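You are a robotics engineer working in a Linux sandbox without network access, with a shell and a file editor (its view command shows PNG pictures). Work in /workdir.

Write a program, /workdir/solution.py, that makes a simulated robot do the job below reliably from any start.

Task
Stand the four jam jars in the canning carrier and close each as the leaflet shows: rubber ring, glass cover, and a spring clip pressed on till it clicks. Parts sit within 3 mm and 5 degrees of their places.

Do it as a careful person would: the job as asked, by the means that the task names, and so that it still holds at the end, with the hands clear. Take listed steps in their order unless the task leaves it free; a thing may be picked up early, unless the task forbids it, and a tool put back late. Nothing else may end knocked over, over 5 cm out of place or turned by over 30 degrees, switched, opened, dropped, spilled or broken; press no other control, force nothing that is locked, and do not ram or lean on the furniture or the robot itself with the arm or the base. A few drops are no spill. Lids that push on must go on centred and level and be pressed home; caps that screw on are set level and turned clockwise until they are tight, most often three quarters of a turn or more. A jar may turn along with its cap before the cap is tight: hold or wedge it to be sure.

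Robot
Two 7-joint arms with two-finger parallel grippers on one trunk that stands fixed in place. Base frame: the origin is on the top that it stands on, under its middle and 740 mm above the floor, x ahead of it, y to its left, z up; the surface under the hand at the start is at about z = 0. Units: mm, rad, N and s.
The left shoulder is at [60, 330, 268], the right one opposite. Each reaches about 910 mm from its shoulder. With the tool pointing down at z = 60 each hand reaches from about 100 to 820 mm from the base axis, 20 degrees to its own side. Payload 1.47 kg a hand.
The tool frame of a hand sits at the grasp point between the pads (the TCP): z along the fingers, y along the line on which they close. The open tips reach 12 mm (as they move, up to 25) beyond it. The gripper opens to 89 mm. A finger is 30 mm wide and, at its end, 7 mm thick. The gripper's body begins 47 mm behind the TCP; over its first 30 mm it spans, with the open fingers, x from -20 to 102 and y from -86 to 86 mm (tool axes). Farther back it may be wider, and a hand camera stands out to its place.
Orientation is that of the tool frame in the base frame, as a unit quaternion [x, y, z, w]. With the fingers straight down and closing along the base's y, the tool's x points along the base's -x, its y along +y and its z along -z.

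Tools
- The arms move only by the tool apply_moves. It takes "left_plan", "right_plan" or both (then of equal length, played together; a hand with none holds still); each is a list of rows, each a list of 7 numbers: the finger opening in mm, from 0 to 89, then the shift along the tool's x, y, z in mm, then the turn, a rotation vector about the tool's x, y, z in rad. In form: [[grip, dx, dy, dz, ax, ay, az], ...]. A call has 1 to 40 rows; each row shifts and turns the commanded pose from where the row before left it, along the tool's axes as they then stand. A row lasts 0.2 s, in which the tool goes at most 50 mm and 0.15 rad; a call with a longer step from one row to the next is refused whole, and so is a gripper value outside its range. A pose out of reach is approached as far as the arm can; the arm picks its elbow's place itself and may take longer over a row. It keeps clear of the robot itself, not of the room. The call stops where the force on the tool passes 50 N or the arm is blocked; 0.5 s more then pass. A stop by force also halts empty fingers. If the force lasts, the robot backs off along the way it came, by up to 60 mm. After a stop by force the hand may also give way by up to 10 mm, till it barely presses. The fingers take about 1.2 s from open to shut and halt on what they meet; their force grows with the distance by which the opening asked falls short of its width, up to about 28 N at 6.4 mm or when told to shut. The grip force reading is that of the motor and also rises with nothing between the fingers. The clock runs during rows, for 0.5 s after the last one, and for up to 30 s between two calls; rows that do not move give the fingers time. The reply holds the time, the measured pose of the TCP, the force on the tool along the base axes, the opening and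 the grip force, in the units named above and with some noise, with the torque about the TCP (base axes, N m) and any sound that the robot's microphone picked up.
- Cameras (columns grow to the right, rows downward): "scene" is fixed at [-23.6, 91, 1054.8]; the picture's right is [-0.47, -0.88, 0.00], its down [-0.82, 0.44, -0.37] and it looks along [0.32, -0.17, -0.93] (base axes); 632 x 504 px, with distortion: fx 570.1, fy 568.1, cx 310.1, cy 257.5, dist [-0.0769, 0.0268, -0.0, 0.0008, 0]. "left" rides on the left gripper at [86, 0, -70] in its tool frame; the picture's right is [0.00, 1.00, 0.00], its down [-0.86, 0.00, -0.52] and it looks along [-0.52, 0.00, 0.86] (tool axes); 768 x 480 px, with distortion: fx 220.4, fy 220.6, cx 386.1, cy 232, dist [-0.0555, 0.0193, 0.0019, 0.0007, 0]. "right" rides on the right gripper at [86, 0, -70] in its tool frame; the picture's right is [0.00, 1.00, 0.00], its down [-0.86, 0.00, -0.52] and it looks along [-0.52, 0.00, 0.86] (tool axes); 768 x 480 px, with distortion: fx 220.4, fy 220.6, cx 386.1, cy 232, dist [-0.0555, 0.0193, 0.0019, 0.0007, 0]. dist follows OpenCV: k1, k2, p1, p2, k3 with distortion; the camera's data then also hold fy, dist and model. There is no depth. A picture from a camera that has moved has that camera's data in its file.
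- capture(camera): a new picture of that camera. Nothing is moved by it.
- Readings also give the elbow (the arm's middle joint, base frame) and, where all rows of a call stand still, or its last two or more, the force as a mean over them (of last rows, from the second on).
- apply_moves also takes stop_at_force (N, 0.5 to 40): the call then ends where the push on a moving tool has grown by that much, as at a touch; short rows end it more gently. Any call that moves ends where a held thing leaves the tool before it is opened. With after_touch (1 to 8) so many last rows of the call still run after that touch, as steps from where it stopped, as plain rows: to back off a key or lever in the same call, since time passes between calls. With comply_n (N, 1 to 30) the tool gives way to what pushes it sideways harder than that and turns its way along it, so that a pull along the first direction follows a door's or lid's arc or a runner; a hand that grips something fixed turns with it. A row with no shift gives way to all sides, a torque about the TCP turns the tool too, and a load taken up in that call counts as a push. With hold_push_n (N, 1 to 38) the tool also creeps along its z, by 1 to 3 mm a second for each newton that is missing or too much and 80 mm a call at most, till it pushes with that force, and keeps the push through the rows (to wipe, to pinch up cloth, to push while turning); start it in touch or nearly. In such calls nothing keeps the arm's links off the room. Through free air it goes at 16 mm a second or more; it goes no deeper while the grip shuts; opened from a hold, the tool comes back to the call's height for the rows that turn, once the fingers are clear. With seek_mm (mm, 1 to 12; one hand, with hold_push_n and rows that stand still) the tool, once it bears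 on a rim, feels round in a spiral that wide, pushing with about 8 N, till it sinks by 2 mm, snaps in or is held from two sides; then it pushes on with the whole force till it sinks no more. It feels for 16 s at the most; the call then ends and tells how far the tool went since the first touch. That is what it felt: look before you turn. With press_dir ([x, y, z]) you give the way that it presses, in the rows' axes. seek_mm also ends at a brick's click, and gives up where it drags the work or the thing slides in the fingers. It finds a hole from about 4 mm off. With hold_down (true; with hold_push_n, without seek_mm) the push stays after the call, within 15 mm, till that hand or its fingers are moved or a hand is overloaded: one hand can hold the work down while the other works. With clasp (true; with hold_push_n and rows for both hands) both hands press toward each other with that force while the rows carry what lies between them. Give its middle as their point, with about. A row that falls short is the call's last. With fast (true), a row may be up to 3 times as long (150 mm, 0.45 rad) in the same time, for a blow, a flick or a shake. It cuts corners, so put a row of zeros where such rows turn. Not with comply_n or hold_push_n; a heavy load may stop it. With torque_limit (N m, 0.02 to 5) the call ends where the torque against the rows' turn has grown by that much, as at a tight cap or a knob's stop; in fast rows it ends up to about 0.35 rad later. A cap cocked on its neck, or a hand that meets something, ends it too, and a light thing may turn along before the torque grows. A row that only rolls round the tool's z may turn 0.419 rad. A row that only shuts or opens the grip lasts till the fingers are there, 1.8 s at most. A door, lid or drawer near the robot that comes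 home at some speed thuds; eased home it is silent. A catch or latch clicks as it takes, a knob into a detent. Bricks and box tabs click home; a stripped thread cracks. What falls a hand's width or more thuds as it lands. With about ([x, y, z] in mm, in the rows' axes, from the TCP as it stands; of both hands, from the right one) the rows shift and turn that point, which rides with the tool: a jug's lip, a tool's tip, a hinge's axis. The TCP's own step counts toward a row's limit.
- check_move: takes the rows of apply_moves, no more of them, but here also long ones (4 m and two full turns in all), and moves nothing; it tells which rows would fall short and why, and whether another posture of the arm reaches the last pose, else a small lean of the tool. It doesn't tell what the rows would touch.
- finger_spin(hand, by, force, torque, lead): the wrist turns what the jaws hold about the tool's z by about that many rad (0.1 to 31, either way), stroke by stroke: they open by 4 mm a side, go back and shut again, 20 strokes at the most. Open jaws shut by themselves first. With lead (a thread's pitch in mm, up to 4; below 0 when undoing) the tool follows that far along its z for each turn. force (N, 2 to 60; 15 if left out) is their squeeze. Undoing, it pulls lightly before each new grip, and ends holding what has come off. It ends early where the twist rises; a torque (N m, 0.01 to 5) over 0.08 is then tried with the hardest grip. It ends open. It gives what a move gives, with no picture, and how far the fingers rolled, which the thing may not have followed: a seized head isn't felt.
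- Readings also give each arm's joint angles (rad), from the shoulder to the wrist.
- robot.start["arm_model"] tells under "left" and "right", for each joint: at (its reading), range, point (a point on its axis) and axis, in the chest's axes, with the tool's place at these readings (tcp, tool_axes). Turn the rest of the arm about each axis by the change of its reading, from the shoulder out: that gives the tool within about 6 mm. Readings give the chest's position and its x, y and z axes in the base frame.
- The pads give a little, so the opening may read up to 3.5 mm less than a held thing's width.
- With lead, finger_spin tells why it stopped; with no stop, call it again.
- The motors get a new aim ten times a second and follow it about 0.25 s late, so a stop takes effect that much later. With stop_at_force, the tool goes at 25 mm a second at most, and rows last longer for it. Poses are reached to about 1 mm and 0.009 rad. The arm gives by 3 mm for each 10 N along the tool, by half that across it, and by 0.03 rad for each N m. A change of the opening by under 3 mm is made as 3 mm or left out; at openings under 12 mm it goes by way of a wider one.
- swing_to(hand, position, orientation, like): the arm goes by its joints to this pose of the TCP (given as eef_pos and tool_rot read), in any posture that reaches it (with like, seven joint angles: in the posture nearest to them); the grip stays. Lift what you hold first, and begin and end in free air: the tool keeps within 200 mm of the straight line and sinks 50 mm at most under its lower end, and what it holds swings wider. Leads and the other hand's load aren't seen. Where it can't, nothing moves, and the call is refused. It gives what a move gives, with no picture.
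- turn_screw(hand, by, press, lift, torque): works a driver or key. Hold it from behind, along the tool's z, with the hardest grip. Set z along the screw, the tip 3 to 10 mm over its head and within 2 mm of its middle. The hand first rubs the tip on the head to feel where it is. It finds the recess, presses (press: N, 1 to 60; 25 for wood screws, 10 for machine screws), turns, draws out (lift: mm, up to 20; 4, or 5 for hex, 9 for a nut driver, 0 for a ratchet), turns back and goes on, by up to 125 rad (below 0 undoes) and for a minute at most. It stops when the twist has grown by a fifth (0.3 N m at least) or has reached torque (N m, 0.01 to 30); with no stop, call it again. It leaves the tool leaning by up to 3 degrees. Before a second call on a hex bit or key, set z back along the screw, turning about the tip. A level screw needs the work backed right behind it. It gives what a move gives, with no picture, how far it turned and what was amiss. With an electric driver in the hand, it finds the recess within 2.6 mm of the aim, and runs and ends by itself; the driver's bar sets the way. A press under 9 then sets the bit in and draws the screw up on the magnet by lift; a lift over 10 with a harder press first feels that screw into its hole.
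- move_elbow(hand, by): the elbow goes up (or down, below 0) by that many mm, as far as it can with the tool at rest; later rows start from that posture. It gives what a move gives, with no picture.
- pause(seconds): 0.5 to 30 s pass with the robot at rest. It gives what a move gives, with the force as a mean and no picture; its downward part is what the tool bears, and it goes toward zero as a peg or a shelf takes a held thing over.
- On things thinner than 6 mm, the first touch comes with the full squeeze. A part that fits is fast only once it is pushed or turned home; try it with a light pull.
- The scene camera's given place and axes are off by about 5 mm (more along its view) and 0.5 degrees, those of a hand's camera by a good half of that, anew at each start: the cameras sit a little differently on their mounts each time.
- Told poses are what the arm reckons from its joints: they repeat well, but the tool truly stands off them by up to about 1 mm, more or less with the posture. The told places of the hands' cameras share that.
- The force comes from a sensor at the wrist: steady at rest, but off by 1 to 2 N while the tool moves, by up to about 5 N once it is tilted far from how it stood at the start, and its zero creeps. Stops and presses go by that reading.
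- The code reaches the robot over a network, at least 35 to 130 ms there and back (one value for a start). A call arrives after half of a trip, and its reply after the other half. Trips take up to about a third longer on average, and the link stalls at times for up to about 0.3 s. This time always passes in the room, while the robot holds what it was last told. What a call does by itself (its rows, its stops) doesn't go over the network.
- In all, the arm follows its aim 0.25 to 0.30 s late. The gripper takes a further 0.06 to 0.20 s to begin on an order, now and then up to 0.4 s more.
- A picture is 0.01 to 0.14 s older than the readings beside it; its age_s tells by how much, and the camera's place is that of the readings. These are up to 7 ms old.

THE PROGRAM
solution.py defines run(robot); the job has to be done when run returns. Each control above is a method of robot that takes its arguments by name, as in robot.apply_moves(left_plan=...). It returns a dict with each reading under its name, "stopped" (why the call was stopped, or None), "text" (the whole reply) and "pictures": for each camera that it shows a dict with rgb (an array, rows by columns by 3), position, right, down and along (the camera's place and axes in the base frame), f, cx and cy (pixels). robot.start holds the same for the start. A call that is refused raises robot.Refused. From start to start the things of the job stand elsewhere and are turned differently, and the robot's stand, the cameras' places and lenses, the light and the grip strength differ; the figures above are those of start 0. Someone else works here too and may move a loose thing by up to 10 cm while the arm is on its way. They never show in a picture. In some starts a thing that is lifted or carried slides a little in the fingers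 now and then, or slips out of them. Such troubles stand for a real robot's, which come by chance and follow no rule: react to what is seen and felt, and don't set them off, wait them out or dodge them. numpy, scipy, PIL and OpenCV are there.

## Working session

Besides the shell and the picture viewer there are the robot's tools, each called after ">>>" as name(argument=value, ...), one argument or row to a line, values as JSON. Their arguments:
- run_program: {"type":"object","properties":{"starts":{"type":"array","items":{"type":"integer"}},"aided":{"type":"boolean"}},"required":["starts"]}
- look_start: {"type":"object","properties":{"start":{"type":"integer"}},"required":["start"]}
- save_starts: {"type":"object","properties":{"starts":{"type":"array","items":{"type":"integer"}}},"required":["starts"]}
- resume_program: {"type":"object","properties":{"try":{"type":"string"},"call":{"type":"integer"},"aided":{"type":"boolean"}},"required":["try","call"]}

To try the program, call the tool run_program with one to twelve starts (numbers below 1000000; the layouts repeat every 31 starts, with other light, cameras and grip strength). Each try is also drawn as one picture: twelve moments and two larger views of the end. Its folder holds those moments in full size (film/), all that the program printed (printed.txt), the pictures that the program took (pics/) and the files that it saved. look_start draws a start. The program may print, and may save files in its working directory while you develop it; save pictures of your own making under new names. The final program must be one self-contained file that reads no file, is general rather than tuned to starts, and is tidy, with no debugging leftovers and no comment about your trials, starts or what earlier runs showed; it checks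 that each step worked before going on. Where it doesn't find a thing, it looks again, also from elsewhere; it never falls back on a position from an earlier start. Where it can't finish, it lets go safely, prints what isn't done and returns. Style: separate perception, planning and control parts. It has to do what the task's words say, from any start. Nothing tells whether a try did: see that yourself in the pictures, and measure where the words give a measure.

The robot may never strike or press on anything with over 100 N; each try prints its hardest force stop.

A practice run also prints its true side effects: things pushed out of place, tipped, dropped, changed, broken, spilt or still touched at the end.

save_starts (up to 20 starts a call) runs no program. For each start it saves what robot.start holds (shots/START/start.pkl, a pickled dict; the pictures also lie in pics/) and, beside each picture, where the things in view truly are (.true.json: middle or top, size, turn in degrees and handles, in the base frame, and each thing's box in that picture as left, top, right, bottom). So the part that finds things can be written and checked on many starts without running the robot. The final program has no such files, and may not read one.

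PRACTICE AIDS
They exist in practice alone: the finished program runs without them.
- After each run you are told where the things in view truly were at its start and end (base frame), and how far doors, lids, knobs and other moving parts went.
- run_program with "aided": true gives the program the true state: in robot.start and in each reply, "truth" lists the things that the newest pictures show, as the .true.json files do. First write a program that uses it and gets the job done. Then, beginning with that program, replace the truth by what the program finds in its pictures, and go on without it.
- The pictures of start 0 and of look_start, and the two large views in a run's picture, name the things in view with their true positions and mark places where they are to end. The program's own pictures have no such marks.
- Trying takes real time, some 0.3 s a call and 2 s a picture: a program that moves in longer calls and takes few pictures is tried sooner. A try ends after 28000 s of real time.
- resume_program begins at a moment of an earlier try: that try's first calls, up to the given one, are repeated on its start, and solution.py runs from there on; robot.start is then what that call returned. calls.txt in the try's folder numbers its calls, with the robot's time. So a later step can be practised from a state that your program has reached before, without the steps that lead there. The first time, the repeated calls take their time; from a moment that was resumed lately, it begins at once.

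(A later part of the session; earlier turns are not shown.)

```bash
cd /workdir; df -h . | tail -1; for d in runs/*; do n=$(ls $d/pics 2>/dev/null | wc -l); s=$(ls $d/stray*.pkl 2>/dev/null | wc -l); [ $n -gt 0 -o $s -gt 0 ] && echo $d $n $s; done; cat dev/data.py; cat dev/drops.py; cat dev/drop_plan.txt; cat dev/ex_topple.py; cat dev/live.py
```

```text
/dev/vda        252G  7.7G   74G  10% /
runs/026_start118 0 5
runs/026_start120 0 3
runs/026_start121 0 3
runs/026_start124 0 5
runs/026_start128 0 4
runs/026_start129 0 2
runs/026_start130 0 5
runs/027_start134 0 5
runs/027_start135 0 10
runs/027_start136 0 4
runs/028_start157 46 0
runs/028_start159 46 0
runs/028_start161 52 0
runs/028_start166 192 0
runs/029_start157 752 4
runs/029_start159 694 4
runs/029_start161 468 0
runs/029_start166 372 0
runs/030_start157 288 0
runs/030_start159 278 0
runs/030_start161 294 0
runs/030_start170 122 0
runs/030_start171 158 0
runs/030_start172 122 0
runs/031_start170 1350 0
runs/031_start171 252 0
runs/031_start172 670 0
runs/031_start173 174 0
runs/032_start200 344 0
runs/032_start201 356 0
runs/032_start202 474 0
runs/032_start203 508 0
runs/032_start204 338 0
runs/032_start205 346 0
runs/033_start170 236 0
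runs/033_start171 240 0
runs/033_start172 236 0
runs/033_start173 172 0
runs/033_start174 282 0
runs/033_start175 256 0
runs/034_start206 806 0
runs/034_start207 314 0
runs/034_start208 344 0
runs/034_start209 706 0
runs/034_start210 372 0
runs/034_start211 448 0
runs/034_start212 344 0
runs/034_start213 338 0
runs/034_start214 390 0
runs/034_start215 314 0
runs/034_start216 384 0
runs/034_start217 386 0
runs/035_start159 326 0
runs/035_start174 382 0
runs/035_start175 224 0
runs/035_start176 236 0
runs/035_start177 248 0
runs/035_start209 370 0
runs/036_start218 416 0
runs/036_start219 470 0
runs/036_start220 342 0
runs/036_start221 420 0
runs/036_start222 326 0
runs/036_start223 522 0
runs/036_start224 428 0
runs/036_start225 362 0
runs/036_start226 440 0
runs/036_start227 374 0
runs/036_start228 480 0
runs/036_start229 708 0
import pickle,json,glob,os,cv2,numpy as np
def recs(run):
    R=pickle.load(open(f'/workdir/runs/{run}/rec.pkl','rb'))
    fs=sorted(f for f in glob.glob(f'/workdir/runs/{run}/pics/*.png') if not os.path.basename(f).startswith('000_'))
    fs.sort(key=lambda f:int(os.path.basename(f).split('_')[0]))
    assert len(fs)>=len(R),(len(fs),len(R))
    for r,f in zip(R,fs): r['file']=f; assert r['cam'] in f
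    return R
def pic(f):
    f=f['file'] if isinstance(f,dict) else f
    p=json.load(open(f[:-4]+'.json')); p={k:(np.array(v) if isinstance(v,list) else v) for k,v in p.items()}; p['rgb']=cv2.imread(f)[...,::-1].copy(); return p
def start(run):
    i=int(run.split('start')[-1]); f=f'/workdir/runs/{run}/start.pkl'
    return pickle.load(open(f if os.path.exists(f) else f'/workdir/shots/{i}/start.pkl','rb'))

# ---- deliberate drops over the carrier (stress test) ----
_PLAN=eval(open('/workdir/dev/drop_plan.txt').read()).get(start_number(),{})
_DICE=np.random.default_rng(start_number()); _DROPPED={}
def _truth_of(name): return [(t['name'][-6:],np.round(t['centre']).astype(int).tolist(),round(t['yaw']),t['tilt']) for t in SPY.truth or [] if name in t['name']]
@_wrap(Job,'put_in_place')
def _(old,job,arm,visit,grip):
    kind=arm.kind; key=(kind.name,4-job.world.missing(kind))
    if key[1] in _PLAN.get(kind.name,()) and key not in _DROPPED:
        _DROPPED[key]=1
        c=job.world.carrier.middle; at=(arm.aim@inv(arm.hold))[:2,3]
        a=np.arctan2(*(at-c)[::-1])+_DICE.choice([-1,1])*_DICE.uniform(.4,1.0); to=c+_DICE.uniform(55,95)*np.array([np.cos(a),np.sin(a)]); d=to-at; d*=min(1,80/np.linalg.norm(d))
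        arm.glide(shift(*d,_DICE.uniform(5,40))@arm.aim)
        log('DROP',kind.name,(arm.aim@inv(arm.hold))[:3,3],'carrier',c,heading(job.world.carrier.pose))
        o=arm.opening; arm.kind=arm.hold=None
        w=inv(arm.aim)[:3,:3]@np.r_[_DICE.normal(0,4,2),0]
        arm._play([[grip.opening+6,*w,0,0,0]]*2+[[grip.opening+6,*-w,0,0,0]]*2); arm.opening=grip.opening+6
        arm.look(); log('LANDED',_truth_of({'ring':'seal'}.get(kind.name,kind.name)))
        raise Trouble(f'a {kind.name} slipped out (dropped)')
    return old(job,arm,visit,grip)
{131:dict(ring=(1,),cover=(2,),clip=(3,)),134:dict(ring=(2,),cover=(3,),clip=(2,)),135:dict(cover=(1,),clip=(1,3)),136:dict(ring=(3,),clip=(0,2))}

# ---- toppled jars ----
if start_number() in eval(open('/workdir/dev/topple_starts.txt').read()):
    RIGHTING_GRIPS[JAR]=[replace(GRIPS[JAR][0],let_go=shift(-27+40,0,1.5)@pitch(-47)@shift(27),beyond=0)]
    @_wrap(Planner,'route')
    def _(old,p,hand,start,goal,opening,kind=None,hold=None):
        return old(p,hand,start,goal,opening,replace(JAR) if kind is JAR and _TOPPLING else kind,hold)
    _TOPPLING=[1]
    @_wrap(Job,'fill')
    def _(old,job,kind):
        w,p=job.world,job.planner; spots=[]
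        for n in range(3):
            move=cheapest(p.moves([t for t in w.loose if t.kind is JAR],p.bench_places(JAR),righting=True))
            if not move: break
            log('TOPPLE',move.hand,move.place.pose[:2,3],heading(move.place.pose))
            try: job.carry_out(move)
            except Trouble: job.free_hand(move); continue
            w.loose.pop(); arm=job.arms[move.hand]; SPY.tag='near%d'%n
            arm.look_around(move.place.pose[:2,3],200,(0,))
            T=[t for t in SPY.truth if 'jar' in t['name'] and t['tilt']>45]; log('LYING',T)
            if T:
                t=min(T,key=lambda t:np.hypot(*(t['centre'][:2]-move.place.pose[:2,3])))
                w.loose.append(Thing(LYING_JAR,shift(*t['centre'][:2])@spin(heading(move.place.pose)+180)))
                arm.look_around(np.array(t['centre'][:2]),174,(70,0,-70))
            SPY.tag='work'
        _TOPPLING.clear(); SPY.tag='lying'; views=job.survey(OVERVIEW); SPY.tag='work'
        job.take_stock(views); old(job,kind); raise Trouble('enough')
_run=run; SPY=None; _NOTES=[]; _KN=('JAR','RING','COVER','CLIP','LYING_CLIP','CARRIER','UPTURNED_COVER','UPTURNED_CLIP','LYING_JAR'); _QUIET=[0]
def _near(kind,pose):
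    T=[t for t in SPY.truth or [] if {'ring':'sealing'}.get(kind.name,kind.name) in t['name']]
    return min(T,key=lambda t:np.linalg.norm(np.array(t['centre'])-_centre(kind,pose)),default=None)
def _centre(kind,pose): return carry(pose,[{JAR:(0,0,37.5),LYING_JAR:(0,0,27),RING:(-4,0,1.5),COVER:(0,0,6),UPTURNED_COVER:(0,0,6),LYING_CLIP:(-18.5,0,7),CLIP:(0,0,18.5),UPTURNED_CLIP:(0,0,18.5),CARRIER:(0,0,32.5)}[kind]])[0]
_fit=fit
def fit(views,outline,guess,leeway):
    pose,score=_fit(views,outline,guess,leeway)
    ks=[k for k in OUTLINES if OUTLINES[k] is outline or SEATED_OUTLINES[k] is outline]
    if ks and not _QUIET[0] and views:
        kind=ks[0]; what='see ' if not leeway[2] else 'tip ' if any(leeway[3:5]) else 'wide' if leeway[2]>3 else 'hand'; d=inv(guess)@pose; t=_near(kind,pose)
        e='' if t is None else 'err %s'%np.round(_centre(kind,pose)-t['centre'],1).tolist()+(' yaw %.0f'%wrap(heading(pose)-t['yaw'],90) if kind.turns!=ANY_TURN else '')+(' tilt %s'%t['tilt'] if t['tilt'] else '')
        log('   ',what,kind.name,'s',score,'d',d[:3,3].round(1),Rotation.from_matrix(d[:3,:3]).as_rotvec(degrees=True).round(1)[1:],e)
        _NOTES.append(dict(what=what,kind=[k for k in _KN if globals()[k] is kind][0],seated=outline is not OUTLINES[kind],rec=len(_REC)-1,guess=guess,pose=pose,score=score,nv=len(views),leeway=leeway,truth=t)); pickle.dump(_NOTES,open('notes.pkl','wb'))
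    return pose,score
def _wrap(cls,name):
    def deco(f):
        old=getattr(cls,name); setattr(cls,name,lambda *a,**k:f(old,*a,**k))
    return deco
@_wrap(Job,'find_loose_parts')
def _(old,job,views,*a):
    _QUIET[0]=1; r=old(job,views,*a); _QUIET[0]=0; w=job.world
    log('STOCK',r,[(t.kind.name+'S'*(t.kind is CLIP)+'U'*(t.kind is UPTURNED_CLIP)+'L'*(t.kind is LYING_JAR),*t.middle.round().astype(int).tolist(),int(t.pose[2,3]),round(heading(t.pose))) for t in w.loose],'carrier',w.carrier.pose[:2,3],heading(w.carrier.pose),'leaflet',getattr(w.room,'foot',np.eye(4))[:2,3])
    pickle.dump({h:x.camera.correction for h,x in job.arms.items()},open('cal.pkl','wb')); SPY.tag='work'; return r
@_wrap(Job,'next_move')
def _(old,job,*a):
    t=time.process_time(); m=old(job,*a)
    log('MOVE',m.hand,m.pick.target.kind.name+'U'*(m.pick.target.kind in(UPTURNED_CLIP,UPTURNED_COVER,LYING_JAR)),m.pick.pose[:3,3].round(),'->','seat' if m.place.target.stack is not None else 'spot',m.place.pose[:3,3].round(),'tilt',round(180-lean(m.grip.hold)),'w',m.grip.width,'cost',m.cost,'cpu',time.process_time()-t)
    return m
@_wrap(Planner,'next_move')
def _(old,p,*a):
    m=old(p,*a)
    if not m: log('NOMOVE',[(t.kind.name,t.middle.round().tolist()) for t in a[0]])
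    return m
@_wrap(Job,'examine')
def _(old,job,arm,part,*a):
    k=lambda:[n for n in _KN if globals()[n] is part.kind][0]; was=k(),part.middle.round(); q=_QUIET[0]; _QUIET[0]=0; r=old(job,arm,part,*a); _QUIET[0]=q
    log('EXAM',*was,'->',*((k(),part.middle.round(),'z',part.pose[2,3],'lean',lean(part.pose)) if r else ['nothing'])); return r
@_wrap(Trouble,'__init__')
def _(old,e,*a): old(e,*a); log('TROUBLE',*a or ['moved'])
@_wrap(Job,'inspect')
def _(old,job,arm,place):
    n=len(place.stack); want=place.pose; old(job,arm,place); r=True
    if len(place.stack)>n: p=place.stack[-1].pose; log('PLACED',place.kind.name,(inv(want)@p)[:2,3],wrap(heading(p)-heading(want)))
    else: log('ASKEW' if r else 'ABSENT',place.kind.name)
    return r
@_wrap(Arm,'glide')
def _(old,a,goal,*b,**k):
    r=old(a,goal,*b,**k)
    if not r: log('      aim',(a.pose[:3,3]-goal[:3,3]).round(1),np.degrees(np.linalg.norm(Rotation.from_matrix((inv(goal)@a.pose)[:3,:3]).as_rotvec())))
    return r
@_wrap(Arm,'set_down')
def _(old,a,*b,**k):
    r=old(a,*b,**k); log('HIGH',a.kind.name,r); return r
@_wrap(Arm,'press')
def _(old,a):
    n=len(SPY.forces); r=old(a); log('PRESS',a.clicked,'max',max(SPY.forces[n:])); return r
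@_wrap(Arm,'_take')
def _(old,a,r):
    SPY.forces.append(r[a.hand+'_contact_force'][2]); return old(a,r)
def run(robot):
    global SPY
    SPY=Spy(robot); SPY.tag='survey'; SPY.forces=[]; pickle.dump({k:v for k,v in robot.start.items() if k!='pictures'},open('start.pkl','wb'))
    try: _run(SPY)
    except Exception: log(traceback.format_exc()); print(traceback.format_exc()[-600:])
    log('END cpu',time.process_time())
_find_stray=find_stray
def find_stray(views,kind,world,spot):
    n=len(_REC); t=time.process_time(); found=_find_stray(views,kind,world,spot); pose=found and found.pose
    pickle.dump(dict(spot=spot,foot=world.room.foot,rack=[t.pose for t in world.rack],n=n,nv=len(views),kind=kind.name,carrier=world.carrier.pose,stacks=[[(p.kind.name,p.pose) for p in s] for s in world.stacks],
        loose=[([k for k in _KN if globals()[k] is p.kind][0],p.pose,p.stack is not None) for p in world.loose],bench=[v.camera.bench_colour for v in views][:1]),open(f'stray{n}.pkl','wb'))
    t2=None if pose is None else _near(kind,pose)
    log('STRAY',kind.name,n,len(views),'cpu',time.process_time()-t,*(['none'] if pose is None else [_centre(kind,pose),'lean',lean(pose),'truth',t2 and (t2['centre'],t2['tilt'])])); return found
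@_wrap(EdgeCloud,'search')
def _(old,c,wire):
    r=old(c,wire); log('   cloud',r[1],r[0][:3,3]); return r
@_wrap(Planner,'rescue')
def _(old,p,part):
    t=time.process_time(); m=old(p,part); log('RESCUE',*([m.hand,'w',m.grip.width,'lean',180-lean(m.pick.hover),'cost',m.cost] if m else ['none']),'cpu',time.process_time()-t); return m
@_wrap(Arm,'grasp')
def _(old,a,*b):
    r=old(a,*b); log('GRASP',r,a.width); return r
_measure_tab=measure_tab
def measure_tab(views,ring):
    p=_measure_tab(views,ring); t=_near(RING,p); log('TAB',heading(p),'was',heading(ring),'truth',t and wrap(t['yaw']+90,180)); return p
@_wrap(Job,'true_up')
def _(old,job):
    global FAIR_FIT
    keep=FAIR_FIT
    if os.path.exists('/workdir/dev/force_true_up'): FAIR_FIT=(3,2.8)
    log('TRUEUP want',wrap(heading(job.world.carrier.pose)+job.world.tab_turn,180)); old(job); FAIR_FIT=keep
    if SPY.truth is not None:
        job.arm(job.planner.working).look_around(job.world.carrier.middle,190,(0,))
        log('AFTER',[(t['name'][-4:],np.round(t['centre'][:2]).astype(int).tolist(),round(wrap(t['yaw']+90,180),1)) for t in SPY.truth if t['name'][-4:] in('ring','clip')])
```

```bash
cd /workdir; grep -h "STRAY\|cloud" runs/029_start157/log.txt runs/029_start159/log.txt; grep -h "STRAY clip\|cloud" runs/026_start118/log.txt runs/027_start135/log.txt| head -30; cat dev/hooks.py; cat src/f_control.py
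```

```text
   cloud 0.36000001430511475 [301.24, 82.11, 76.46]
STRAY ring 249 8 cpu 22.41 [303.54, 85.36, 78.0] lean 13.89 truth ([300.0, 84.0, 80.0], 15)
   cloud 0.3700000047683716 [301.06, 82.23, 76.84]
STRAY ring 285 8 cpu 22.69 [305.26, 82.08, 77.61] lean 12.54 truth ([300.0, 84.0, 80.0], 15)
   cloud 0.36000001430511475 [301.57, 81.64, 79.75]
STRAY ring 321 8 cpu 23.37 [305.24, 81.92, 77.58] lean 167.38 truth ([300.0, 84.0, 80.0], 15)
   cloud 0.36000001430511475 [301.62, 81.88, 79.84]
STRAY ring 357 8 cpu 22.42 [303.31, 78.67, 77.59] lean 167.94 truth ([300.0, 84.0, 80.0], 15)
   cloud 0.4000000059604645 [231.37, -127.97, 76.17]
STRAY ring 220 8 cpu 21.62 [227.14, -128.52, 76.3] lean 19.93 truth ([228.0, -128.0, 76.0], 22)
   cloud 0.4000000059604645 [231.28, -127.97, 76.22]
STRAY ring 256 8 cpu 23.03 [229.35, -124.45, 77.69] lean 20.86 truth ([228.0, -128.0, 76.0], 22)
   cloud 0.4000000059604645 [231.31, -127.9, 76.29]
STRAY ring 292 8 cpu 22.22 [227.07, -127.41, 76.53] lean 20.23 truth ([228.0, -128.0, 76.0], 22)
   cloud 0.4099999964237213 [230.47, -128.41, 79.26]
STRAY ring 328 8 cpu 22.35 [227.16, -127.45, 76.73] lean 159.8 truth ([228.0, -128.0, 76.0], 22)
STRAY clip 189 8 cpu 0.0 none
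STRAY clip 246 8 cpu 0.0 none
STRAY clip 319 8 cpu 0.0 none
STRAY clip 410 8 cpu 0.0 none
STRAY clip 488 8 cpu 0.0 none
   cloud 0.4000000059604645 [367.29, -290.84, 77.06]
   cloud -0.11999999731779099 [262.59, -191.72, 30.88]
   cloud 0.27000001072883606 [327.74, -317.28, 36.51]
   cloud 0.4000000059604645 [367.42, -291.51, 80.55]
   cloud 0.3799999952316284 [349.45, -291.18, 75.23]
   cloud 0.27000001072883606 [326.61, -320.15, 38.04]
   cloud 0.25 [326.06, -320.33, 37.72]
   cloud 0.25 [325.75, -320.33, 37.11]
   cloud 0.25 [326.3, -320.03, 37.73]
   cloud 0.25 [325.94, -320.47, 37.09]

# ---- development hooks ----
import os, pickle, time, sys, json, builtins, traceback
_log=open('log.txt','w'); _t0=time.time(); _REC=[]; TRUTH={}
def log(*a):
    _log.write(' '.join(str(np.round(x,2).tolist()) if isinstance(x,(np.ndarray,float,np.floating)) else str(x) for x in a)+'\n'); _log.flush()
class Spy:
    "records the calls and keeps the truth"
    def __init__(s,r): s.r=r; s.start=r.start; s.Refused=r.Refused; s.n=0; s.state=r.start; s.tag=''; s.truth=r.start.get('truth')
    def __getattr__(s,name):
        f=getattr(s.r,name)
        def g(**k):
            s.n+=1
            try: L=f(**k)
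            except s.Refused as e: log(s.n,name,'REFUSED',e,k); raise
            if name=='capture':
                s.truth=L.get('truth'); _REC.append(dict(n=s.n,cam=k['camera'],tag=s.tag,truth=s.truth,state={a:b for a,b in s.state.items() if a not in('pictures','arm_model','truth','text')}))
                pickle.dump(_REC,open('rec.pkl','wb')); log(s.n,'capture',k['camera'],s.tag)
            elif 't' in L:
                s.state=L; h=k.get('hand') or ('left' if 'left_plan' in k else 'right')
                x=''
                if name=='swing_to': x=f"dq {np.abs(np.array(L[h+'_joint angles'])-k['like']).max():.2f} q {L[h+'_joint angles']}"
                log(s.n,name[:5],h[0],L[h+'_eef_pos'],'F',L[h+'_contact_force'],'w',L[h+'_grip_width'],L[h+'_gripper_force'],'t',L['t'],round(time.time()-_t0),x,('STOP '+L['stopped'][:120]) if L['stopped'] else '',L.get('heard',''))
            return L
        return g
def from_truth(t):
    x,y,z=t['centre']; n=t['name']; a=t['yaw']; z0=t['foot_top_z'][0]
    if 'carrier' in n: return Thing(CARRIER,shift(x,y)@spin(a))
    if 'jar' in n: return Thing(JAR,shift(x,y,z0))
    if 'cover' in n: return Thing(COVER,shift(x,y,z0))
    if 'sealing' in n: return Thing(RING,shift(x,y,z0)@spin(a+90)@shift(4))
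    if 'clip' in n: return Thing(LYING_CLIP,shift(x,y,0)@spin(a+90)@shift(18.5))
class HullRoom:
    def __init__(s,things,m=200):
        pts=np.array([t.pose[:2,3] for t in things]+[(60,330),(60,-330),(-200,330),(-200,-330)],np.float32)
        from scipy.spatial import ConvexHull
        s.m=m; s.eq=ConvexHull(pts).equations; s.rings=np.array([t.pose[:2,3] for t in things if t.kind is RING])
    def gaps(s,b): return s.m-(b[...,:2]@s.eq[:,:2].T+s.eq[:,2]).max(-1)-b[...,3]
    def bare_around(s,p): return np.minimum(40-(p@s.eq[:,:2].T+s.eq[:,2]).max(-1), np.abs(p[:,None]-s.rings).max(-1).min(1)-42)
def start_number(): return int(os.getcwd().split('start')[-1])
def shots_truth(i):
    out={}
    for c in ('scene','left','right'):
        for t in json.load(open(f'/workdir/shots/{i%31}/pics/000_{c}.true.json'))['things']: out[(t['name'],tuple(t['centre']))]=t
    return list(out.values())
def note(*a): pass
def lean(pose): return np.degrees(np.arccos(np.clip(pose[..., 2, 2], -1, 1)))

# ======================================================================================
# Control
# ======================================================================================

# Along the tool's x and y. Looking down at a slant, the camera tends to see a place a little too far along x.
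NUDGES = [(x - 0.5, y) for x, y in ((0, 0), (-1.2, 0), (1.4, 0), (-0.5, 1.2), (-0.5, -1.2), (0.7, 1.2), (0.7, -1.2),
                                    (-2.6, 0), (2.8, 0))]
SIDEWAYS_GIVE = 0.15  # of the arm, in mm for each N
TOUCH = 0.8  # the least force that the arm at rest feels for sure, in N


class Trouble(Exception):
    """A step did not go as planned; it may be tried again after a fresh look."""


class Replan(Trouble):
    """A move cannot be made as planned, but nothing on the bench has gone astray."""


class Arm:
    """The motions and readings of one arm."""

    def __init__(self, robot, hand, planner):
        self.robot, self.hand, self.planner, self.chain = robot, hand, planner, planner.chains[hand]
        self.reading = robot.start
        self.aim, self.opening = self.pose, min(self.width, 88.0)  # what arm and fingers were last told
        self.station = self.pose  # where the last swing was to go
        self.kind = self.hold = self.span = None  # what the hand holds, how, and how wide that is
        self.nudges = {}  # for each kind of part, the nudge that took the last one home
        self.clicked = False  # whether a click has been heard since the part was taken
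        self.camera = HandCamera(robot.start["pictures"][hand], self.pose)

    def _read(self, name):
        return np.array(self.reading[f"{self.hand}_{name}"], float)

    @property
    def pose(self):
        return rigid(self._read("eef_pos"), Rotation.from_quat(self._read("tool_rot")))

    @property
    def posture(self):
        return self._read("joint angles")

    @property
    def width(self):
        return float(self._read("grip_width"))

    @property
    def force(self):
        return self._read("contact_force")

    def _take(self, reading):
        """Takes in the reply to a move, and tells whether the move was stopped."""
        self.reading, stop = reading, reading["stopped"] or ""
        self.clicked |= any(sound in str(reading.get("heard")) for sound in ("snap", "click"))
        if stop:
            self.aim = self.pose
        if self.kind and ("left the tool" in stop or self.width < self.span - 6.5):
            name, self.kind, self.hold = self.kind.name, None, None
            raise Trouble(f"a {name} slipped out of the fingers")
        return bool(stop)

    def _play(self, rows, **options):
        return any(self._take(self.robot.apply_moves(**{f"{self.hand}_plan": rows[first:first + 40]}, **options))
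                   for first in range(0, len(rows), 40))

    def glide(self, goal, step=25.0, touch=None):
        """Goes straight to the goal, or until the push grows by touch; tells whether it was stopped."""
        way = inv(self.aim) @ goal
        turn = Rotation.from_matrix(way[:3, :3]).as_rotvec()
        count = int(max(np.linalg.norm(way[:3, 3]) / step, np.linalg.norm(turn) / 0.1)) + 1
        rows = [[self.opening, *Rotation.from_rotvec(-turn * row / count).apply(way[:3, 3] / count).tolist(),
                 *(turn / count).tolist()] for row in range(count)]
        self.aim = goal
        return self._play(rows, **({"stop_at_force": touch} if touch else {}))

    def feel_down(self, goal):
        """Goes down to the goal; tells whether it met something, as it has if it stops twice at the same height."""
        last = np.inf
        while self.glide(goal, 5, touch=4):
            if self.pose[2, 3] > last - 1:
                return True
            last = self.pose[2, 3]
        return False

    def descend(self, goal):
        """Goes down to a goal that should be in free air."""
        if self.feel_down(goal) and self.pose[2, 3] > goal[2, 3] + 2.5:
            raise Trouble("the hand met something on its way down")
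        if np.linalg.norm(self.pose[:3, 3] - goal[:3, 3]) > 4.5:
            self.aim = self.pose
            self.planner.shun(self.hand, self.station)
            raise Replan("the arm fell short of its goal")

    def set_down(self, goal, beyond=0, firmly=2.5):
        """Lowers a part bit by bit until it stands, or a little past the goal; gives how far over the goal it is.

        Where the part meets a slope, the hand gives way to the side.
        """
        rest, height, aside = self.force, self.aim[2, 3] - goal[2, 3], np.zeros(2)
        while self.pose[2, 3] > goal[2, 3] - beyond and height > -beyond - 4:
            *sideways, load = self.force - rest
            on_slope = np.hypot(*sideways) > max(TOUCH, load / 2)
            if load > firmly + 3 * on_slope:
                break
            aside += 2 * SIDEWAYS_GIVE * on_slope * np.array(sideways)
            height -= 1.5 if load < TOUCH else 0.3 if on_slope else 0.7
            if self.glide(shift(*aside, height) @ goal):
                raise Trouble("the hand met something on its way down")
        return self.pose[2, 3] - goal[2, 3]

    def put_down_here(self):
        """As a last resort, lowers what is held on to whatever lies under it."""
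        with contextlib.suppress(Trouble):
            if self.kind:
                self.feel_down(shift(z=-self.aim[2, 3]) @ self.aim)

    def feel_home(self, goal):
        """Puts the held part on its place, and tries a little to each side until it is home; tells whether it is."""
        kind = self.kind
        for x, y in sorted(NUDGES, key=lambda nudge: nudge != self.nudges.get(kind)):
            nudged = beside(goal, x, y)
            self.glide(shift(z=kind.rim + 3) @ nudged)
            if kind is RING:
                home = self.hook_on(nudged @ inv(self.hold))
            else:
                home = self.set_down(nudged, beyond=3) < kind.home and (kind is not CLIP or self.press())
            if home:
                self.nudges[kind] = x, y
                return True
            self.glide(shift(z=kind.rim + 3) @ nudged)
        return False

    def hook_on(self, seat):
        """Dips a ring's far side behind the jar's neck and draws it back till it touches there, which centres it.

        Then lowers its tab, and tells whether the ring has come down all round.
        """
        def give_way(ring):
            nonlocal seat
            self.glide(seat @ ring @ self.hold)
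            push = self.force - rest
            if np.hypot(*push[:2]) > TOUCH:
                seat = shift(*1.5 * SIDEWAYS_GIVE * push[:2]) @ seat
            return push @ seat[:3, :3]

        self.glide(seat @ dipped(3.5, RING.rim + 2) @ self.hold)
        self.settle()
        rest = self.force
        height = 2 + self.set_down(seat @ dipped(3.5, 1) @ self.hold, firmly=TOUCH)
        for lead in np.arange(3.5, -2, -0.75):
            if give_way(dipped(lead, height))[0] > TOUCH:
                break
        return (all(give_way(dipped(lead, height, dip))[2] < 2 * TOUCH for dip in range(12, -1, -2))
                and self.set_down(seat @ shift(lead) @ self.hold) < RING.home)

    def press(self):
        """Pushes straight down, bit by bit, as hard as it may; then eases off, and tells whether a click was heard."""
        start, spot, rest = self.aim, self.pose[:2, 3], self.force - (0, 0, 2.5)
        depth, push, aside = 0, np.zeros(3), np.zeros(2)
        while not self.clicked and depth < 36 and push[2] < 46:
            step = 2 if push[2] < 40 else 0.7
            aside *= (depth + 2 + step) / (depth + 2)
            depth += step
            if self.glide(shift(*aside, -depth) @ start):
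                break
            # Under load the arm bends away sideways, the more the harder it pushes; the aim makes up for that.
            push = self.force - rest
            aside += 0.8 * (spot - self.pose[:2, 3] + SIDEWAYS_GIVE * push[:2])
        self.glide(shift(z=self.pose[2, 3] - start[2, 3]) @ start, step=3)
        self.settle()
        return self.clicked

    def rise(self, height):
        self.glide(shift(z=height) @ self.aim, step=15)

    def settle(self):
        self._play([[self.opening, 0, 0, 0, 0, 0, 0]] * 2)

    def fingers(self, opening):
        self.opening = float(opening)
        self.settle()

    def grasp(self, kind, grip, hold):
        """Shuts the fingers; tells whether they hold something as wide as the part."""
        self.fingers(max(0, grip.width - 12))
        if abs(self.width - grip.width) < 3.5:
            self.kind, self.hold, self.span, self.clicked = kind, hold, self.width, False
        return self.kind is not None

    def release(self, opening, rise):
        self.kind = self.hold = None
        self.fingers(opening)
        self.rise(rise)

    def _swing(self, pose, posture, splits=2):
        """One swing; one that the arm turns down is tried in halves."""
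        try:
            reading = self.robot.swing_to(hand=self.hand, position=pose[:3, 3].tolist(), like=posture.tolist(),
                                          orientation=Rotation.from_matrix(pose[:3, :3]).as_quat().tolist())
        except self.robot.Refused as refusal:
            if not splits:
                raise Replan(f"the arm refused a swing ({refusal})") from refusal
            halfway = (self.posture + posture) / 2
            self._swing(self.chain.forward(halfway[None])[0][0], halfway, splits - 1)
            self._swing(pose, posture, splits - 1)
        else:
            self.aim = pose
            if self._take(reading):
                raise Trouble("the arm was stopped in a swing")

    def travel(self, pose, posture):
        """Swings to a pose along a free way."""
        self.station = pose
        route = self.planner.route(self.hand, self.posture, posture, self.width, self.kind, self.hold)
        try:
            if route is None:
                raise Replan("there is no free way for the arm")
            stations = np.vstack([np.linspace(a, b, int(np.abs(b - a)[:4].max() / 1.1) + 2)[1:]
                                  for a, b in zip(route, route[1:])])
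            for tool, station in zip([*self.chain.forward(stations)[0][:-1], pose], stations):
                self._swing(tool, station)
        except Trouble:
            self.planner.shun(self.hand, pose)
            raise
        self.settle()

    def look_from(self, poses):
        """The view from one of the poses, or None if the hand can get to none of them."""
        viewpoint = self.planner.viewpoint(self.hand, poses, self.width)
        if viewpoint is None:
            return None
        try:
            self.travel(*viewpoint)
        except Trouble:
            return None
        return self.look()

    def look_around(self, spot, height, turns):
        """Views of a spot from near by."""
        views = (self.look_from(self.planner.vantages(self.hand, spot, height, turn)) for turn in turns)
        return [view for view in views if view]

    def look(self):
        picture = self.robot.capture(camera=self.hand)["pictures"][self.hand]
        return View(picture, self.camera, self.planner.robot_balls(self.hand, self.posture, self.pose, self.width))
```

```bash
cd /workdir; cat src/e_planning.py
```

```text
# ======================================================================================
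# Planning
# ======================================================================================

TRANSIT_MARGIN = 15


class World:
    """What is known to stand on the bench, and how far a ball is from it."""

    def __init__(self):
        self.room = None
        self.carrier = None
        self.rack = []
        self.loose = []
        self.stacks = [[] for _ in POCKETS]
        self.on_bench = []  # spots that are known to lie on the bench
        self.tab_turn = 90

    def missing(self, kind):
        """How many places in the carrier still lack a part of this kind."""
        return sum(len(stack) <= STEPS.index(kind) for stack in self.stacks)

    def step(self):
        """The kind of part whose turn it is, or None when all are in their places."""
        return next(filter(self.missing, STEPS), None)

    def unseen(self, kind):
        """How many parts of this kind are neither in the carrier nor known to lie on the bench."""
        return self.missing(kind) - sum(part.kind.name == kind.name for part in self.loose)

    def remoteness(self, spots):
        """How far spots lie outside the part of the bench on which things have been seen."""
        sides = ConvexHull(self.on_bench).equations
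        return np.maximum(0, (spots @ sides[:, :2].T + sides[:, 2]).max(-1))

    def after(self, step):
        """The world as it will be when the steps up to this one are done, without the loose parts."""
        later = copy.copy(self)
        later.loose, later.stacks = [], [[] for _ in POCKETS]
        for kind, stack in itertools.product(STEPS[:STEPS.index(step) + 1], later.stacks):
            stack.append(later.seat(stack, kind))
        return later

    def seat(self, stack, kind):
        """The place of a part: clips run from handle to handle, and all tabs point to one side of that."""
        pocket = self.carrier.pose @ shift(*POCKETS[[own is stack for own in self.stacks].index(True)])
        spot = (stack[-1].pose if stack else pocket)[:2, 3]
        if kind is not RING:  # a ring has to follow its jar; other parts do not let the play of those under them add up
            spot = (spot + pocket[:2, 3]) / 2
        return Thing(kind, shift(*spot, kind.seat) @ spin(heading(pocket) + self.tab_turn), stack=stack)

    def open_places(self, kind):
        return [self.seat(stack, kind) for stack in self.stacks if len(stack) == STEPS.index(kind)]

    def work_for(self, kind):
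        """The parts of this kind that are to be moved next, and the places that they may go to."""
        parts = [part for part in self.loose if part.kind.name == kind.name]
        for part in parts:
            if part.stack is not None:
                return [part], [self.seat(part.stack, kind)]
        seats = self.open_places(kind)
        # A ring whose tab points at the next jar goes on before that jar's own ring is in the fingers' way.
        inward = [seat for seat in seats if apart(seat.pose @ shift(-42), self.carrier.pose) < 60]
        return parts, inward if kind is RING and inward else seats

    def load(self):
        """Balls that wrap what stands in the carrier."""
        return np.vstack([NO_BALLS] + [placed_balls(part.pose, part.kind.bulk) for part in sum(self.stacks, [])])

    def move_carrier(self, pose):
        for part in sum(self.stacks, []):
            part.pose = pose @ inv(self.carrier.pose) @ part.pose
        self.carrier.pose = pose

    def things(self):
        return [self.carrier] * (self.carrier is not None) + self.rack + self.loose + sum(self.stacks, [])

    def posts(self, without=()):
        posts = [np.zeros((0, 4))]
        for thing in self.things():
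            if thing not in without:
                own = np.array(thing.kind.posts, float)
                placed = carry(thing.pose, own[:, [0, 1, 3]])
                posts.append(np.c_[placed[:, :2], own[:, 2], placed[:, 2]])
        return np.vstack(posts)

    def gaps(self, balls, without=()):
        """For each set of balls, its least distance from the things and the room."""
        gaps = np.full(balls.shape[:2], np.inf) if self.room is None else self.room.gaps(balls) - 5
        low = balls[..., 2] - balls[..., 3] < 150
        posts, near = self.posts(without), balls[low]
        if len(posts) and len(near):
            beside = np.hypot(near[:, :1] - posts[:, 0], near[:, 1:2] - posts[:, 1]) - posts[:, 2]
            above = near[:, 2:3] - posts[:, 3]
            distance = np.where((beside > 0) & (above > 0), np.hypot(beside, above), np.maximum(beside, above))
            gaps[low] = np.minimum(gaps[low], distance.min(1) - near[:, 3])
        return gaps.min(1)


def load_balls(kind, hold):
    """The balls of a held part, if any, in the tool's frame."""
    return NO_BALLS if kind is None else placed_balls(inv(hold), kind.bulk)


@dataclass
class Visit:
    """The hand stops over a thing or a place and goes straight down to it."""
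    target: Thing
    pose: np.ndarray  # the part's pose, turned as the hand needs it
    hover: np.ndarray
    posture: np.ndarray
    cost: float


@dataclass
class Move:
    hand: str
    grip: Grip
    pick: Visit
    place: Visit
    cost: float


def cheapest(options):
    return min((option for option in options if option is not None), key=lambda option: option.cost, default=None)


def shortest_path(nodes, is_free):
    """The numbers of the nodes on the shortest way from the first to the second, or None."""
    queue, done = [(0.0, 0.0, [0])], set()
    while queue:
        _, length, path = heapq.heappop(queue)
        if path[-1] in done or (len(path) > 1 and not is_free(*path[-2:])):
            continue
        if path[-1] == 1:
            return path
        done.add(path[-1])
        lengths = length + 0.3 + np.linalg.norm(nodes - nodes[path[-1]], axis=1)
        for node in set(range(len(nodes))) - done:
            estimate = lengths[node] + np.linalg.norm(nodes[node] - nodes[1])
            heapq.heappush(queue, (estimate, lengths[node], path + [node]))
    return None


class Planner:
    """Chooses hands, grips and ways. One arm works at a time while the other is parked."""

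    def __init__(self, start, world):
        self.world = world
        self.chains = {hand: Chain(start, hand) for hand in HANDS}
        self.keep_out = np.vstack([chain.keep_out() for chain in self.chains.values()])
        self.shunned = []
        self.working = None
        self.parking, self.resting = {}, {}
        for hand, chain in self.chains.items():
            # Turned inward, a parked arm takes its shoulder's motor out of the other hand's way.
            inward = -55 * np.sign(chain.shoulder[1])
            pose = shift(*chain.shoulder[:2], 590) @ spin(inward) @ shift(220) @ spin(-inward) @ DOWNWARD
            self.parking[hand] = pose, chain.solve(pose[None])[0][0]
            self.rest(hand, np.array(start[f"{hand}_joint angles"]))
            world.on_bench.append(chain.shoulder[:2])
        world.room = Fence(np.vstack(list(self.resting.values())))

    def rest(self, hand, posture):
        """Notes how an arm stands while the other one works."""
        chain = self.chains[hand]
        tool, points, axes = chain.forward(posture[None])
        self.resting[hand] = np.vstack([chain.link_balls(points, axes)[0], chain.column_balls(),
                                        placed_balls(tool[0], hand_balls(80))])

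    def robot_balls(self, hand, posture, tool, opening):
        """The balls of the whole robot while this hand works."""
        chain = self.chains[hand]
        return np.vstack([chain.link_balls(*chain.forward(posture[None])[1:])[0], chain.column_balls(),
                          placed_balls(tool, hand_balls(opening)), self.resting[other(hand)], POLE])

    def leeway(self, hand, postures, opening):
        """For each posture, how much nearer to the columns the arm, which reckons with a slim hand, would go."""
        chain = self.chains[hand]
        tool, points, axes = chain.forward(postures)
        return np.minimum(ball_gaps(placed_balls(tool, hand_balls(opening) * [1, 1, 1, 0.6]), self.keep_out),
                          ball_gaps(chain.link_balls(points, axes)[:, 7:], chain.column_balls()) - 17)

    def gaps(self, hand, postures, opening, load=NO_BALLS, without=(), on_bench=False):
        """For each posture, the least distance of arm, hand and load from anything else."""
        chain, balls = self.chains[hand], np.vstack([hand_balls(opening), load])
        tool, points, axes = chain.forward(postures)
        own, links = placed_balls(tool, balls), chain.link_balls(points, axes)
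        body = np.concatenate([own, links], 1)
        over_bench = own[..., 2] - own[..., 3] + np.where(on_bench & (balls[:, 3] < 10), TRANSIT_MARGIN, 0)
        return np.min([self.world.gaps(body, without), over_bench.min(1), self.leeway(hand, postures, opening),
                       ball_gaps(body, np.vstack([POLE, self.resting[other(hand)]])) - 5,
                       ball_gaps(own, chain.column_balls()), ball_gaps(own, links[:, :4])], 0)

    def shun(self, hand, pose):
        """Rules out a pose that has not worked out, and those near it."""
        self.shunned.append((hand, pose))

    def effort(self, hand, poses, postures, gaps, opening):
        effort = (np.abs(postures) @ [0, 0, 1.5, 0, 0.5, 0, 0.3] + 4 * np.maximum(0, 1 - postures[:, 3])
                  + 3 * np.maximum(0, np.abs(postures[:, 6]) - 2.6)
                  + np.maximum(0, 25 - gaps) / 8 + np.maximum(0, 4 - gaps)
                  + np.maximum(0, 28 - self.leeway(hand, postures, opening)) / 3)
        for pose in (pose for shunning, pose in self.shunned if shunning == hand):
            unlike = np.abs(poses - pose)
            effort[(unlike[:, :3, :3].max((1, 2)) < 0.2) & (unlike[:, :3, 3].max(1) < 25)] = np.inf
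        return effort

    def viewpoint(self, hand, poses, opening):
        """One of the poses that the hand can go to, the earlier the better, and its posture; or None."""
        postures, good = self.chains[hand].solve(poses)
        gaps = self.gaps(hand, postures, opening)
        effort = np.where(good & (gaps > TRANSIT_MARGIN), self.effort(hand, poses, postures, gaps, opening), np.inf)
        best = (effort + np.arange(len(poses))).argmin()
        return (poses[best], postures[best]) if np.isfinite(effort[best]) else None

    def vantages(self, hand, spot, height, turn):
        """Poses for a look at a spot from near by; the turn counts from the way that the arm points."""
        shoulder = self.chains[hand].shoulder[:2]
        distance, bearing = np.linalg.norm(spot - shoulder), np.degrees(np.arctan2(*(spot - shoulder)[::-1]))
        return np.array([shift(*shoulder, height) @ spin(bearing) @ shift(out) @ spin(turn + more)
                         @ shift(-45) @ DOWNWARD for more in (0, -0.3 * turn) for out in
                         np.clip(distance, 330, 640) - np.sign(distance - 400) * np.array([0, 50, 100, 150])])

    def hand_for(self, spot):
        """The hand that can best have a look at a spot."""
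        return min(HANDS, key=lambda hand: abs(np.linalg.norm(spot - self.chains[hand].shoulder[:2]) - 430)
                   + 100 * (hand != self.working))

    def is_free(self, part):
        """Whether a loose part could really stand where one seems to be."""
        ball = np.array([[[*part.middle, part.pose[2, 3] + 8, 1]]])
        body = np.vstack([POLE] + [chain.column_balls() for chain in self.chains.values()])
        reach = min(np.linalg.norm(part.middle - chain.shoulder[:2]) for chain in self.chains.values())
        return reach < 860 and self.world.gaps(ball)[0] > 3 and ball_gaps(ball, body)[0] > 20

    def visits(self, hand, targets, grip, hold):
        """For each target, the best way for this hand to get there with this grip, or None."""
        visits = [None] * len(targets)
        for index, target in enumerate(targets):
            kind, chain = target.kind, self.chains[hand]
            poses = np.array([target.pose @ spin(turn) for turn in kind.turns])
            contacts = poses @ hold
            hovers = shift(z=kind.hover) @ contacts
            wrists = contacts[:, :3, 3] - WRIST_BEHIND * contacts[:, :3, 2]
            near = ((np.linalg.norm(wrists - chain.shoulder, axis=1) < 730)
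                    & (carry(contacts, grip.corners)[..., 2].min(1) > -0.5))
            if not near.any():
                continue
            low, good = chain.solve(contacts)
            good &= near
            if not good.any():
                continue
            poses, hovers, low = poses[good], hovers[good], low[good]
            high, good = chain.solve(hovers, low)
            without = [target] + [part for part in self.world.things() if part.stack is not None
                                  and apart(part.pose, target.pose) < 20]
            stages = [(low, grip.width), (low, grip.opening), ((low + high) / 2, grip.opening)]
            if kind is RING and target.stack is not None and target not in self.world.loose:
                leaning, reached = chain.solve(poses @ dipped(0, 0) @ hold, low)
                good &= reached
                stages.append((leaning, grip.width))
            low_gaps = np.min([self.gaps(hand, *stage, without=without, on_bench=True) for stage in stages], 0)
            high_gaps = self.gaps(hand, high, grip.opening, load_balls(kind, hold), without)
            good &= (low_gaps > -grip.overlap) & (high_gaps > 3) & (np.abs(high - low).max(1) < 1.2)
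            effort = self.effort(hand, hovers, high, np.minimum(low_gaps, high_gaps), grip.opening)
            effort[~good] = np.inf
            best = effort.argmin()
            if np.isfinite(effort[best]):
                visits[index] = Visit(target, poses[best], hovers[best], high[best], effort[best] + target.cost)
        return visits

    def moves(self, things, places, righting=False):
        """For each thing, the best move that takes it to one of the places, or None."""
        best = [None] * len(things)
        if not things or not places:
            return best
        for grip in (RIGHTING_GRIPS if righting else GRIPS)[things[0].kind]:
            for hand in HANDS if grip.final or places[0].stack is None else ():
                wanted = [index for index, move in enumerate(best) if move is None or move.cost > grip.cost + 2]
                picks = self.visits(hand, [things[index] for index in wanted], grip, grip.hold)
                if not any(picks):
                    continue
                place = cheapest(self.visits(hand, places, grip, grip.let_go @ grip.hold))
                for index, pick in zip(wanted, picks):
                    if pick and place:
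                        cost = grip.cost + pick.cost + place.cost + (hand != self.working)
                        best[index] = cheapest([best[index], Move(hand, grip, pick, place, cost)])
        return best

    def free_spots(self, count=12):
        """Bare places on the bench, spread over the part that the arms reach best."""
        spots = np.array([(x, y) for x in range(160, 680, 15) for y in range(-660, 661, 15)], float)
        balls = np.c_[spots, np.zeros((len(spots), 2))][:, None]
        room = np.minimum(self.world.gaps(balls), 100 - 3 * self.world.remoteness(spots))
        reach = [np.abs(np.hypot(*(spots - chain.shoulder[:2]).T) - 450) for chain in self.chains.values()]
        merit = np.where(room > 55, room - 0.25 * np.min(reach, 0) - 0.05 * np.max(reach, 0), -np.inf)
        chosen = []
        while len(chosen) < count and np.isfinite(merit.max()):
            chosen.append(spots[merit.argmax()])
            merit[np.hypot(*(spots - chosen[-1]).T) < 90] = -np.inf
        return chosen

    def bench_places(self, kind):
        turns = (0,) if kind.turns == ANY_TURN else range(0, 360 // len(kind.turns), 30)
        return [Thing(kind, shift(*spot) @ spin(turn)) for spot in self.free_spots() for turn in turns]

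    def stopovers(self, kind, places, righting=False):
        """Places on the bench from which a part could be taken on to one of the given places."""
        stops = self.bench_places(kind)
        onward = self.moves(stops, places, righting)
        return [replace(stop, cost=move.cost) for stop, move in zip(stops, onward) if move]

    def way_back(self, move):
        """Where to put down the part of a move that cannot be finished: where it was, if that was on the bench."""
        part = move.pick.target
        places = [] if part.stack is None else self.bench_places(part.kind)
        return cheapest(self.visits(move.hand, places, move.grip, move.grip.hold)) or replace(move.pick, pose=part.pose)

    def next_move(self, things, places):
        """The next move that brings one of the things to one of the places, or nearer to it."""
        def those(kind):
            return [thing for thing in things if thing.kind is kind]

        kind, righting = places[0].kind, False
        move = cheapest(self.moves(those(kind), places))
        while things and not move:
            places = self.stopovers(kind, places, righting)
            move = (cheapest(self.moves(those(kind), places))
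                    or cheapest(self.moves(those(RIGHTED_FROM.get(kind)), places, righting=True)))
            things = [thing for thing in things if thing.kind is not kind]
            kind, righting = RIGHTED_FROM.get(kind), True
        return move

    def early_move(self):
        """A move that takes a part out into the open before the filled carrier stands in the hands' way; or None."""
        for step, part in itertools.product(STEPS[1:], self.world.loose):
            if part.kind.name == step.name:
                later = copy.copy(self)
                later.world = self.world.after(step)
                if not any(later.visits(hand, [part], grip, grip.hold)[0]
                           for grip in GRIPS[part.kind] for hand in HANDS):
                    move = cheapest(self.moves([part], self.bench_places(part.kind)))
                    if move:
                        return move
        return None

    def pinches(self, part):
        """The grips on a part that lies any way round in which the fingers touch nothing else, the best first."""
        ways, costs = map(np.array, zip(*[
            (pitch(turn) @ roll(lean) @ spin(twist) @ shift(across, 0, depth),
             abs(across) / 6 + (10 - depth) / 2 + (abs(lean) + abs(twist)) / 6)
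            for turn, across, depth in itertools.product(range(0, 360, 15), (0, -10, 10), (6, 10))
            for lean, twist in itertools.product((0, -9, 9), repeat=2)]))
        found = []
        for width, frame in ((width, frame) for width, frames in PINCHES[part.kind].items() for frame in frames):
            opening, holds = max(width + 10, 16), frame @ ways @ shift(z=-tip_reach(width))
            x, y, z = np.moveaxis(carry(inv(holds), WIRES[part.kind]), -1, 0)
            back = tip_reach(width) + 2 - z
            in_the_way = ((np.abs(x) < FINGER_HALF_WIDTH + 2) & (back > 0)
                          & (np.abs(y) > width / 2 + 4) & (np.abs(y) < opening / 2 + 9 + 0.4 * back))
            options = np.flatnonzero(((part.pose @ holds)[:, 2, 2] < -0.5) & ~in_the_way.any(1))
            room = np.full(len(options), np.inf)
            for retreat in (0, 36, 12, 24):
                balls = placed_balls(part.pose @ holds[options] @ shift(z=-retreat), hand_balls(opening))
                room = np.min([room, self.world.gaps(balls, [part]) + 2, (balls[..., 2] - balls[..., 3]).min(1)], 0)
                options, room = options[room > 0], room[room > 0]
            lean = 1 + (part.pose @ holds[options])[:, 2, 2]
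            totals = costs[options] + np.maximum(0, 8 - room) + 6 * lean + 2 * (width < 6)
            found += [Grip(holds[option] @ spin(side), width, opening, cost, overlap=3)
                      for side in (0, 180) for option, cost in zip(options, totals)]
        return sorted(found, key=lambda grip: grip.cost)

    def rescue(self, part):
        """A move that takes a part that lies any way round to the open bench, to be let go at a slant; or None."""
        lifted = replace(part, kind=replace(part.kind, turns=(0,), hover=max(50, 140 - part.pose[2, 3])))
        places, flat = self.bench_places(part.kind), 0 if part.kind is CLIP else 2  # the axis that is to end upright
        slants = [shift(z=55) @ DOWNWARD @ tip(angle) for tip in (roll, pitch) for angle in (-35, 0, 35)]
        for grip in self.pinches(part)[:150]:
            slants.sort(key=lambda tool: -abs((tool @ inv(grip.hold))[2, flat]))
            for hand in sorted(HANDS, key=lambda hand: hand != self.working):
                pick = self.visits(hand, [lifted], grip, grip.hold)[0]
                for slant in slants if pick else ():
                    place = cheapest(self.visits(hand, places, grip, slant))
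                    if place:
                        return Move(hand, grip, pick, place, grip.cost)
        return None

    def choose_tab_turn(self):
        """Either side of the carrier will do for the tabs; takes the one that the hands reach best."""
        def effort(turn):
            self.world.tab_turn = turn
            seats = [self.world.seat(stack, RING) for stack in self.world.stacks]
            moves = [cheapest(self.moves(rings, [seat])) for seat in seats]
            visits = [cheapest(self.visits(hand, [seat], grip, grip.hold)[0]
                               for hand in HANDS for grip in GRIPS[RING] if grip.final)
                      for seat in seats]
            return sum(move.cost if move else 25 + visit.cost if visit else 200 for move, visit in zip(moves, visits))

        rings = [thing for thing in self.world.loose if thing.kind is RING]
        self.world.tab_turn = min((90, 270), key=effort)

    def vias(self, hand, start, goal, upright):
        """Two lots of postures that a way may lead through: over its ends, and scattered along it."""
        chain = self.chains[hand]
        ends = chain.forward(np.array([start, goal]))[0]
        outward = ends[:, :2, 3] - chain.shoulder[:2]
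        inward = outward * (380 / np.linalg.norm(outward, axis=1, keepdims=True) - 1)
        over = [(shift(*(share * way), rise) @ pose, posture) for pose, posture, way in zip(ends, (start, goal), inward)
                for share in (0, 0.5, 1) for rise in (0, 35, 80, 150, 250) if share or rise]
        yield chain.solve(*map(np.array, zip(*over)))
        seeds, dice = np.linspace(start, goal, 60), np.random.default_rng(0)
        poses = chain.forward(seeds)[0]
        poses[:, :2, 3] += dice.normal(0, 70, (len(seeds), 2))
        poses[:, 2, 3] = ends[:, 2, 3].min() + dice.uniform(0, 220, len(seeds))
        if upright is not None:
            levelling = Rotation.from_rotvec(np.cross(poses[:, :3, :3] @ upright, (0, 0, 1)))
            poses[:, :3, :3] = levelling.as_matrix() @ poses[:, :3, :3]
        yield chain.solve(poses, seeds)

    def route(self, hand, start, goal, opening, kind=None, hold=None):
        """Postures from the start to the goal between which the arm can swing freely, or None. A jar stays upright."""
        chain, nodes = self.chains[hand], np.array([start, goal])
        gaps = functools.partial(self.gaps, hand, opening=opening, load=load_balls(kind, hold))
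        upright = hold[2, :3] if kind is JAR else None
        ends, end_gaps = chain.forward(nodes)[0], gaps(nodes)

        @functools.cache
        def is_free(first, second):
            a, b = nodes[first], nodes[second]
            postures = np.linspace(a, b, int(np.max(np.abs(b - a) / [.04, .04, .05, .05, .06, .06, .15])) + 3)
            tool = chain.forward(postures)[0]
            from_ends = np.linalg.norm(tool[:, None, :3, 3] - ends[:, :3, 3], axis=2)
            needed = np.minimum(TRANSIT_MARGIN, (end_gaps - 1 + 0.1 * from_ends).min(1))
            return ((upright is None or (tool[:, 2, :3] @ upright > 0.93).all())
                    and all((gaps(postures[part]) >= needed[part]).all() for part in (slice(2, None, 6), slice(None))))

        for postures, good in self.vias(hand, start, goal, upright):
            nodes = np.vstack([nodes, postures[good & (gaps(postures) > TRANSIT_MARGIN)]])
            path = shortest_path(nodes * [1, 1, 1, 1, 0.5, 0.5, 0.3], is_free)
            if path:
                return nodes[path]
        return None

    def can_carry(self, move):
        """Whether there is a way from the one end of a move to the other; if not, both are shunned."""
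        pick, place, grip = move.pick, move.place, move.grip
        if self.route(move.hand, pick.posture, place.posture, grip.width, pick.target.kind, grip.hold) is not None:
            return True
        self.shun(move.hand, pick.hover)
        self.shun(move.hand, place.hover)
        return False
```

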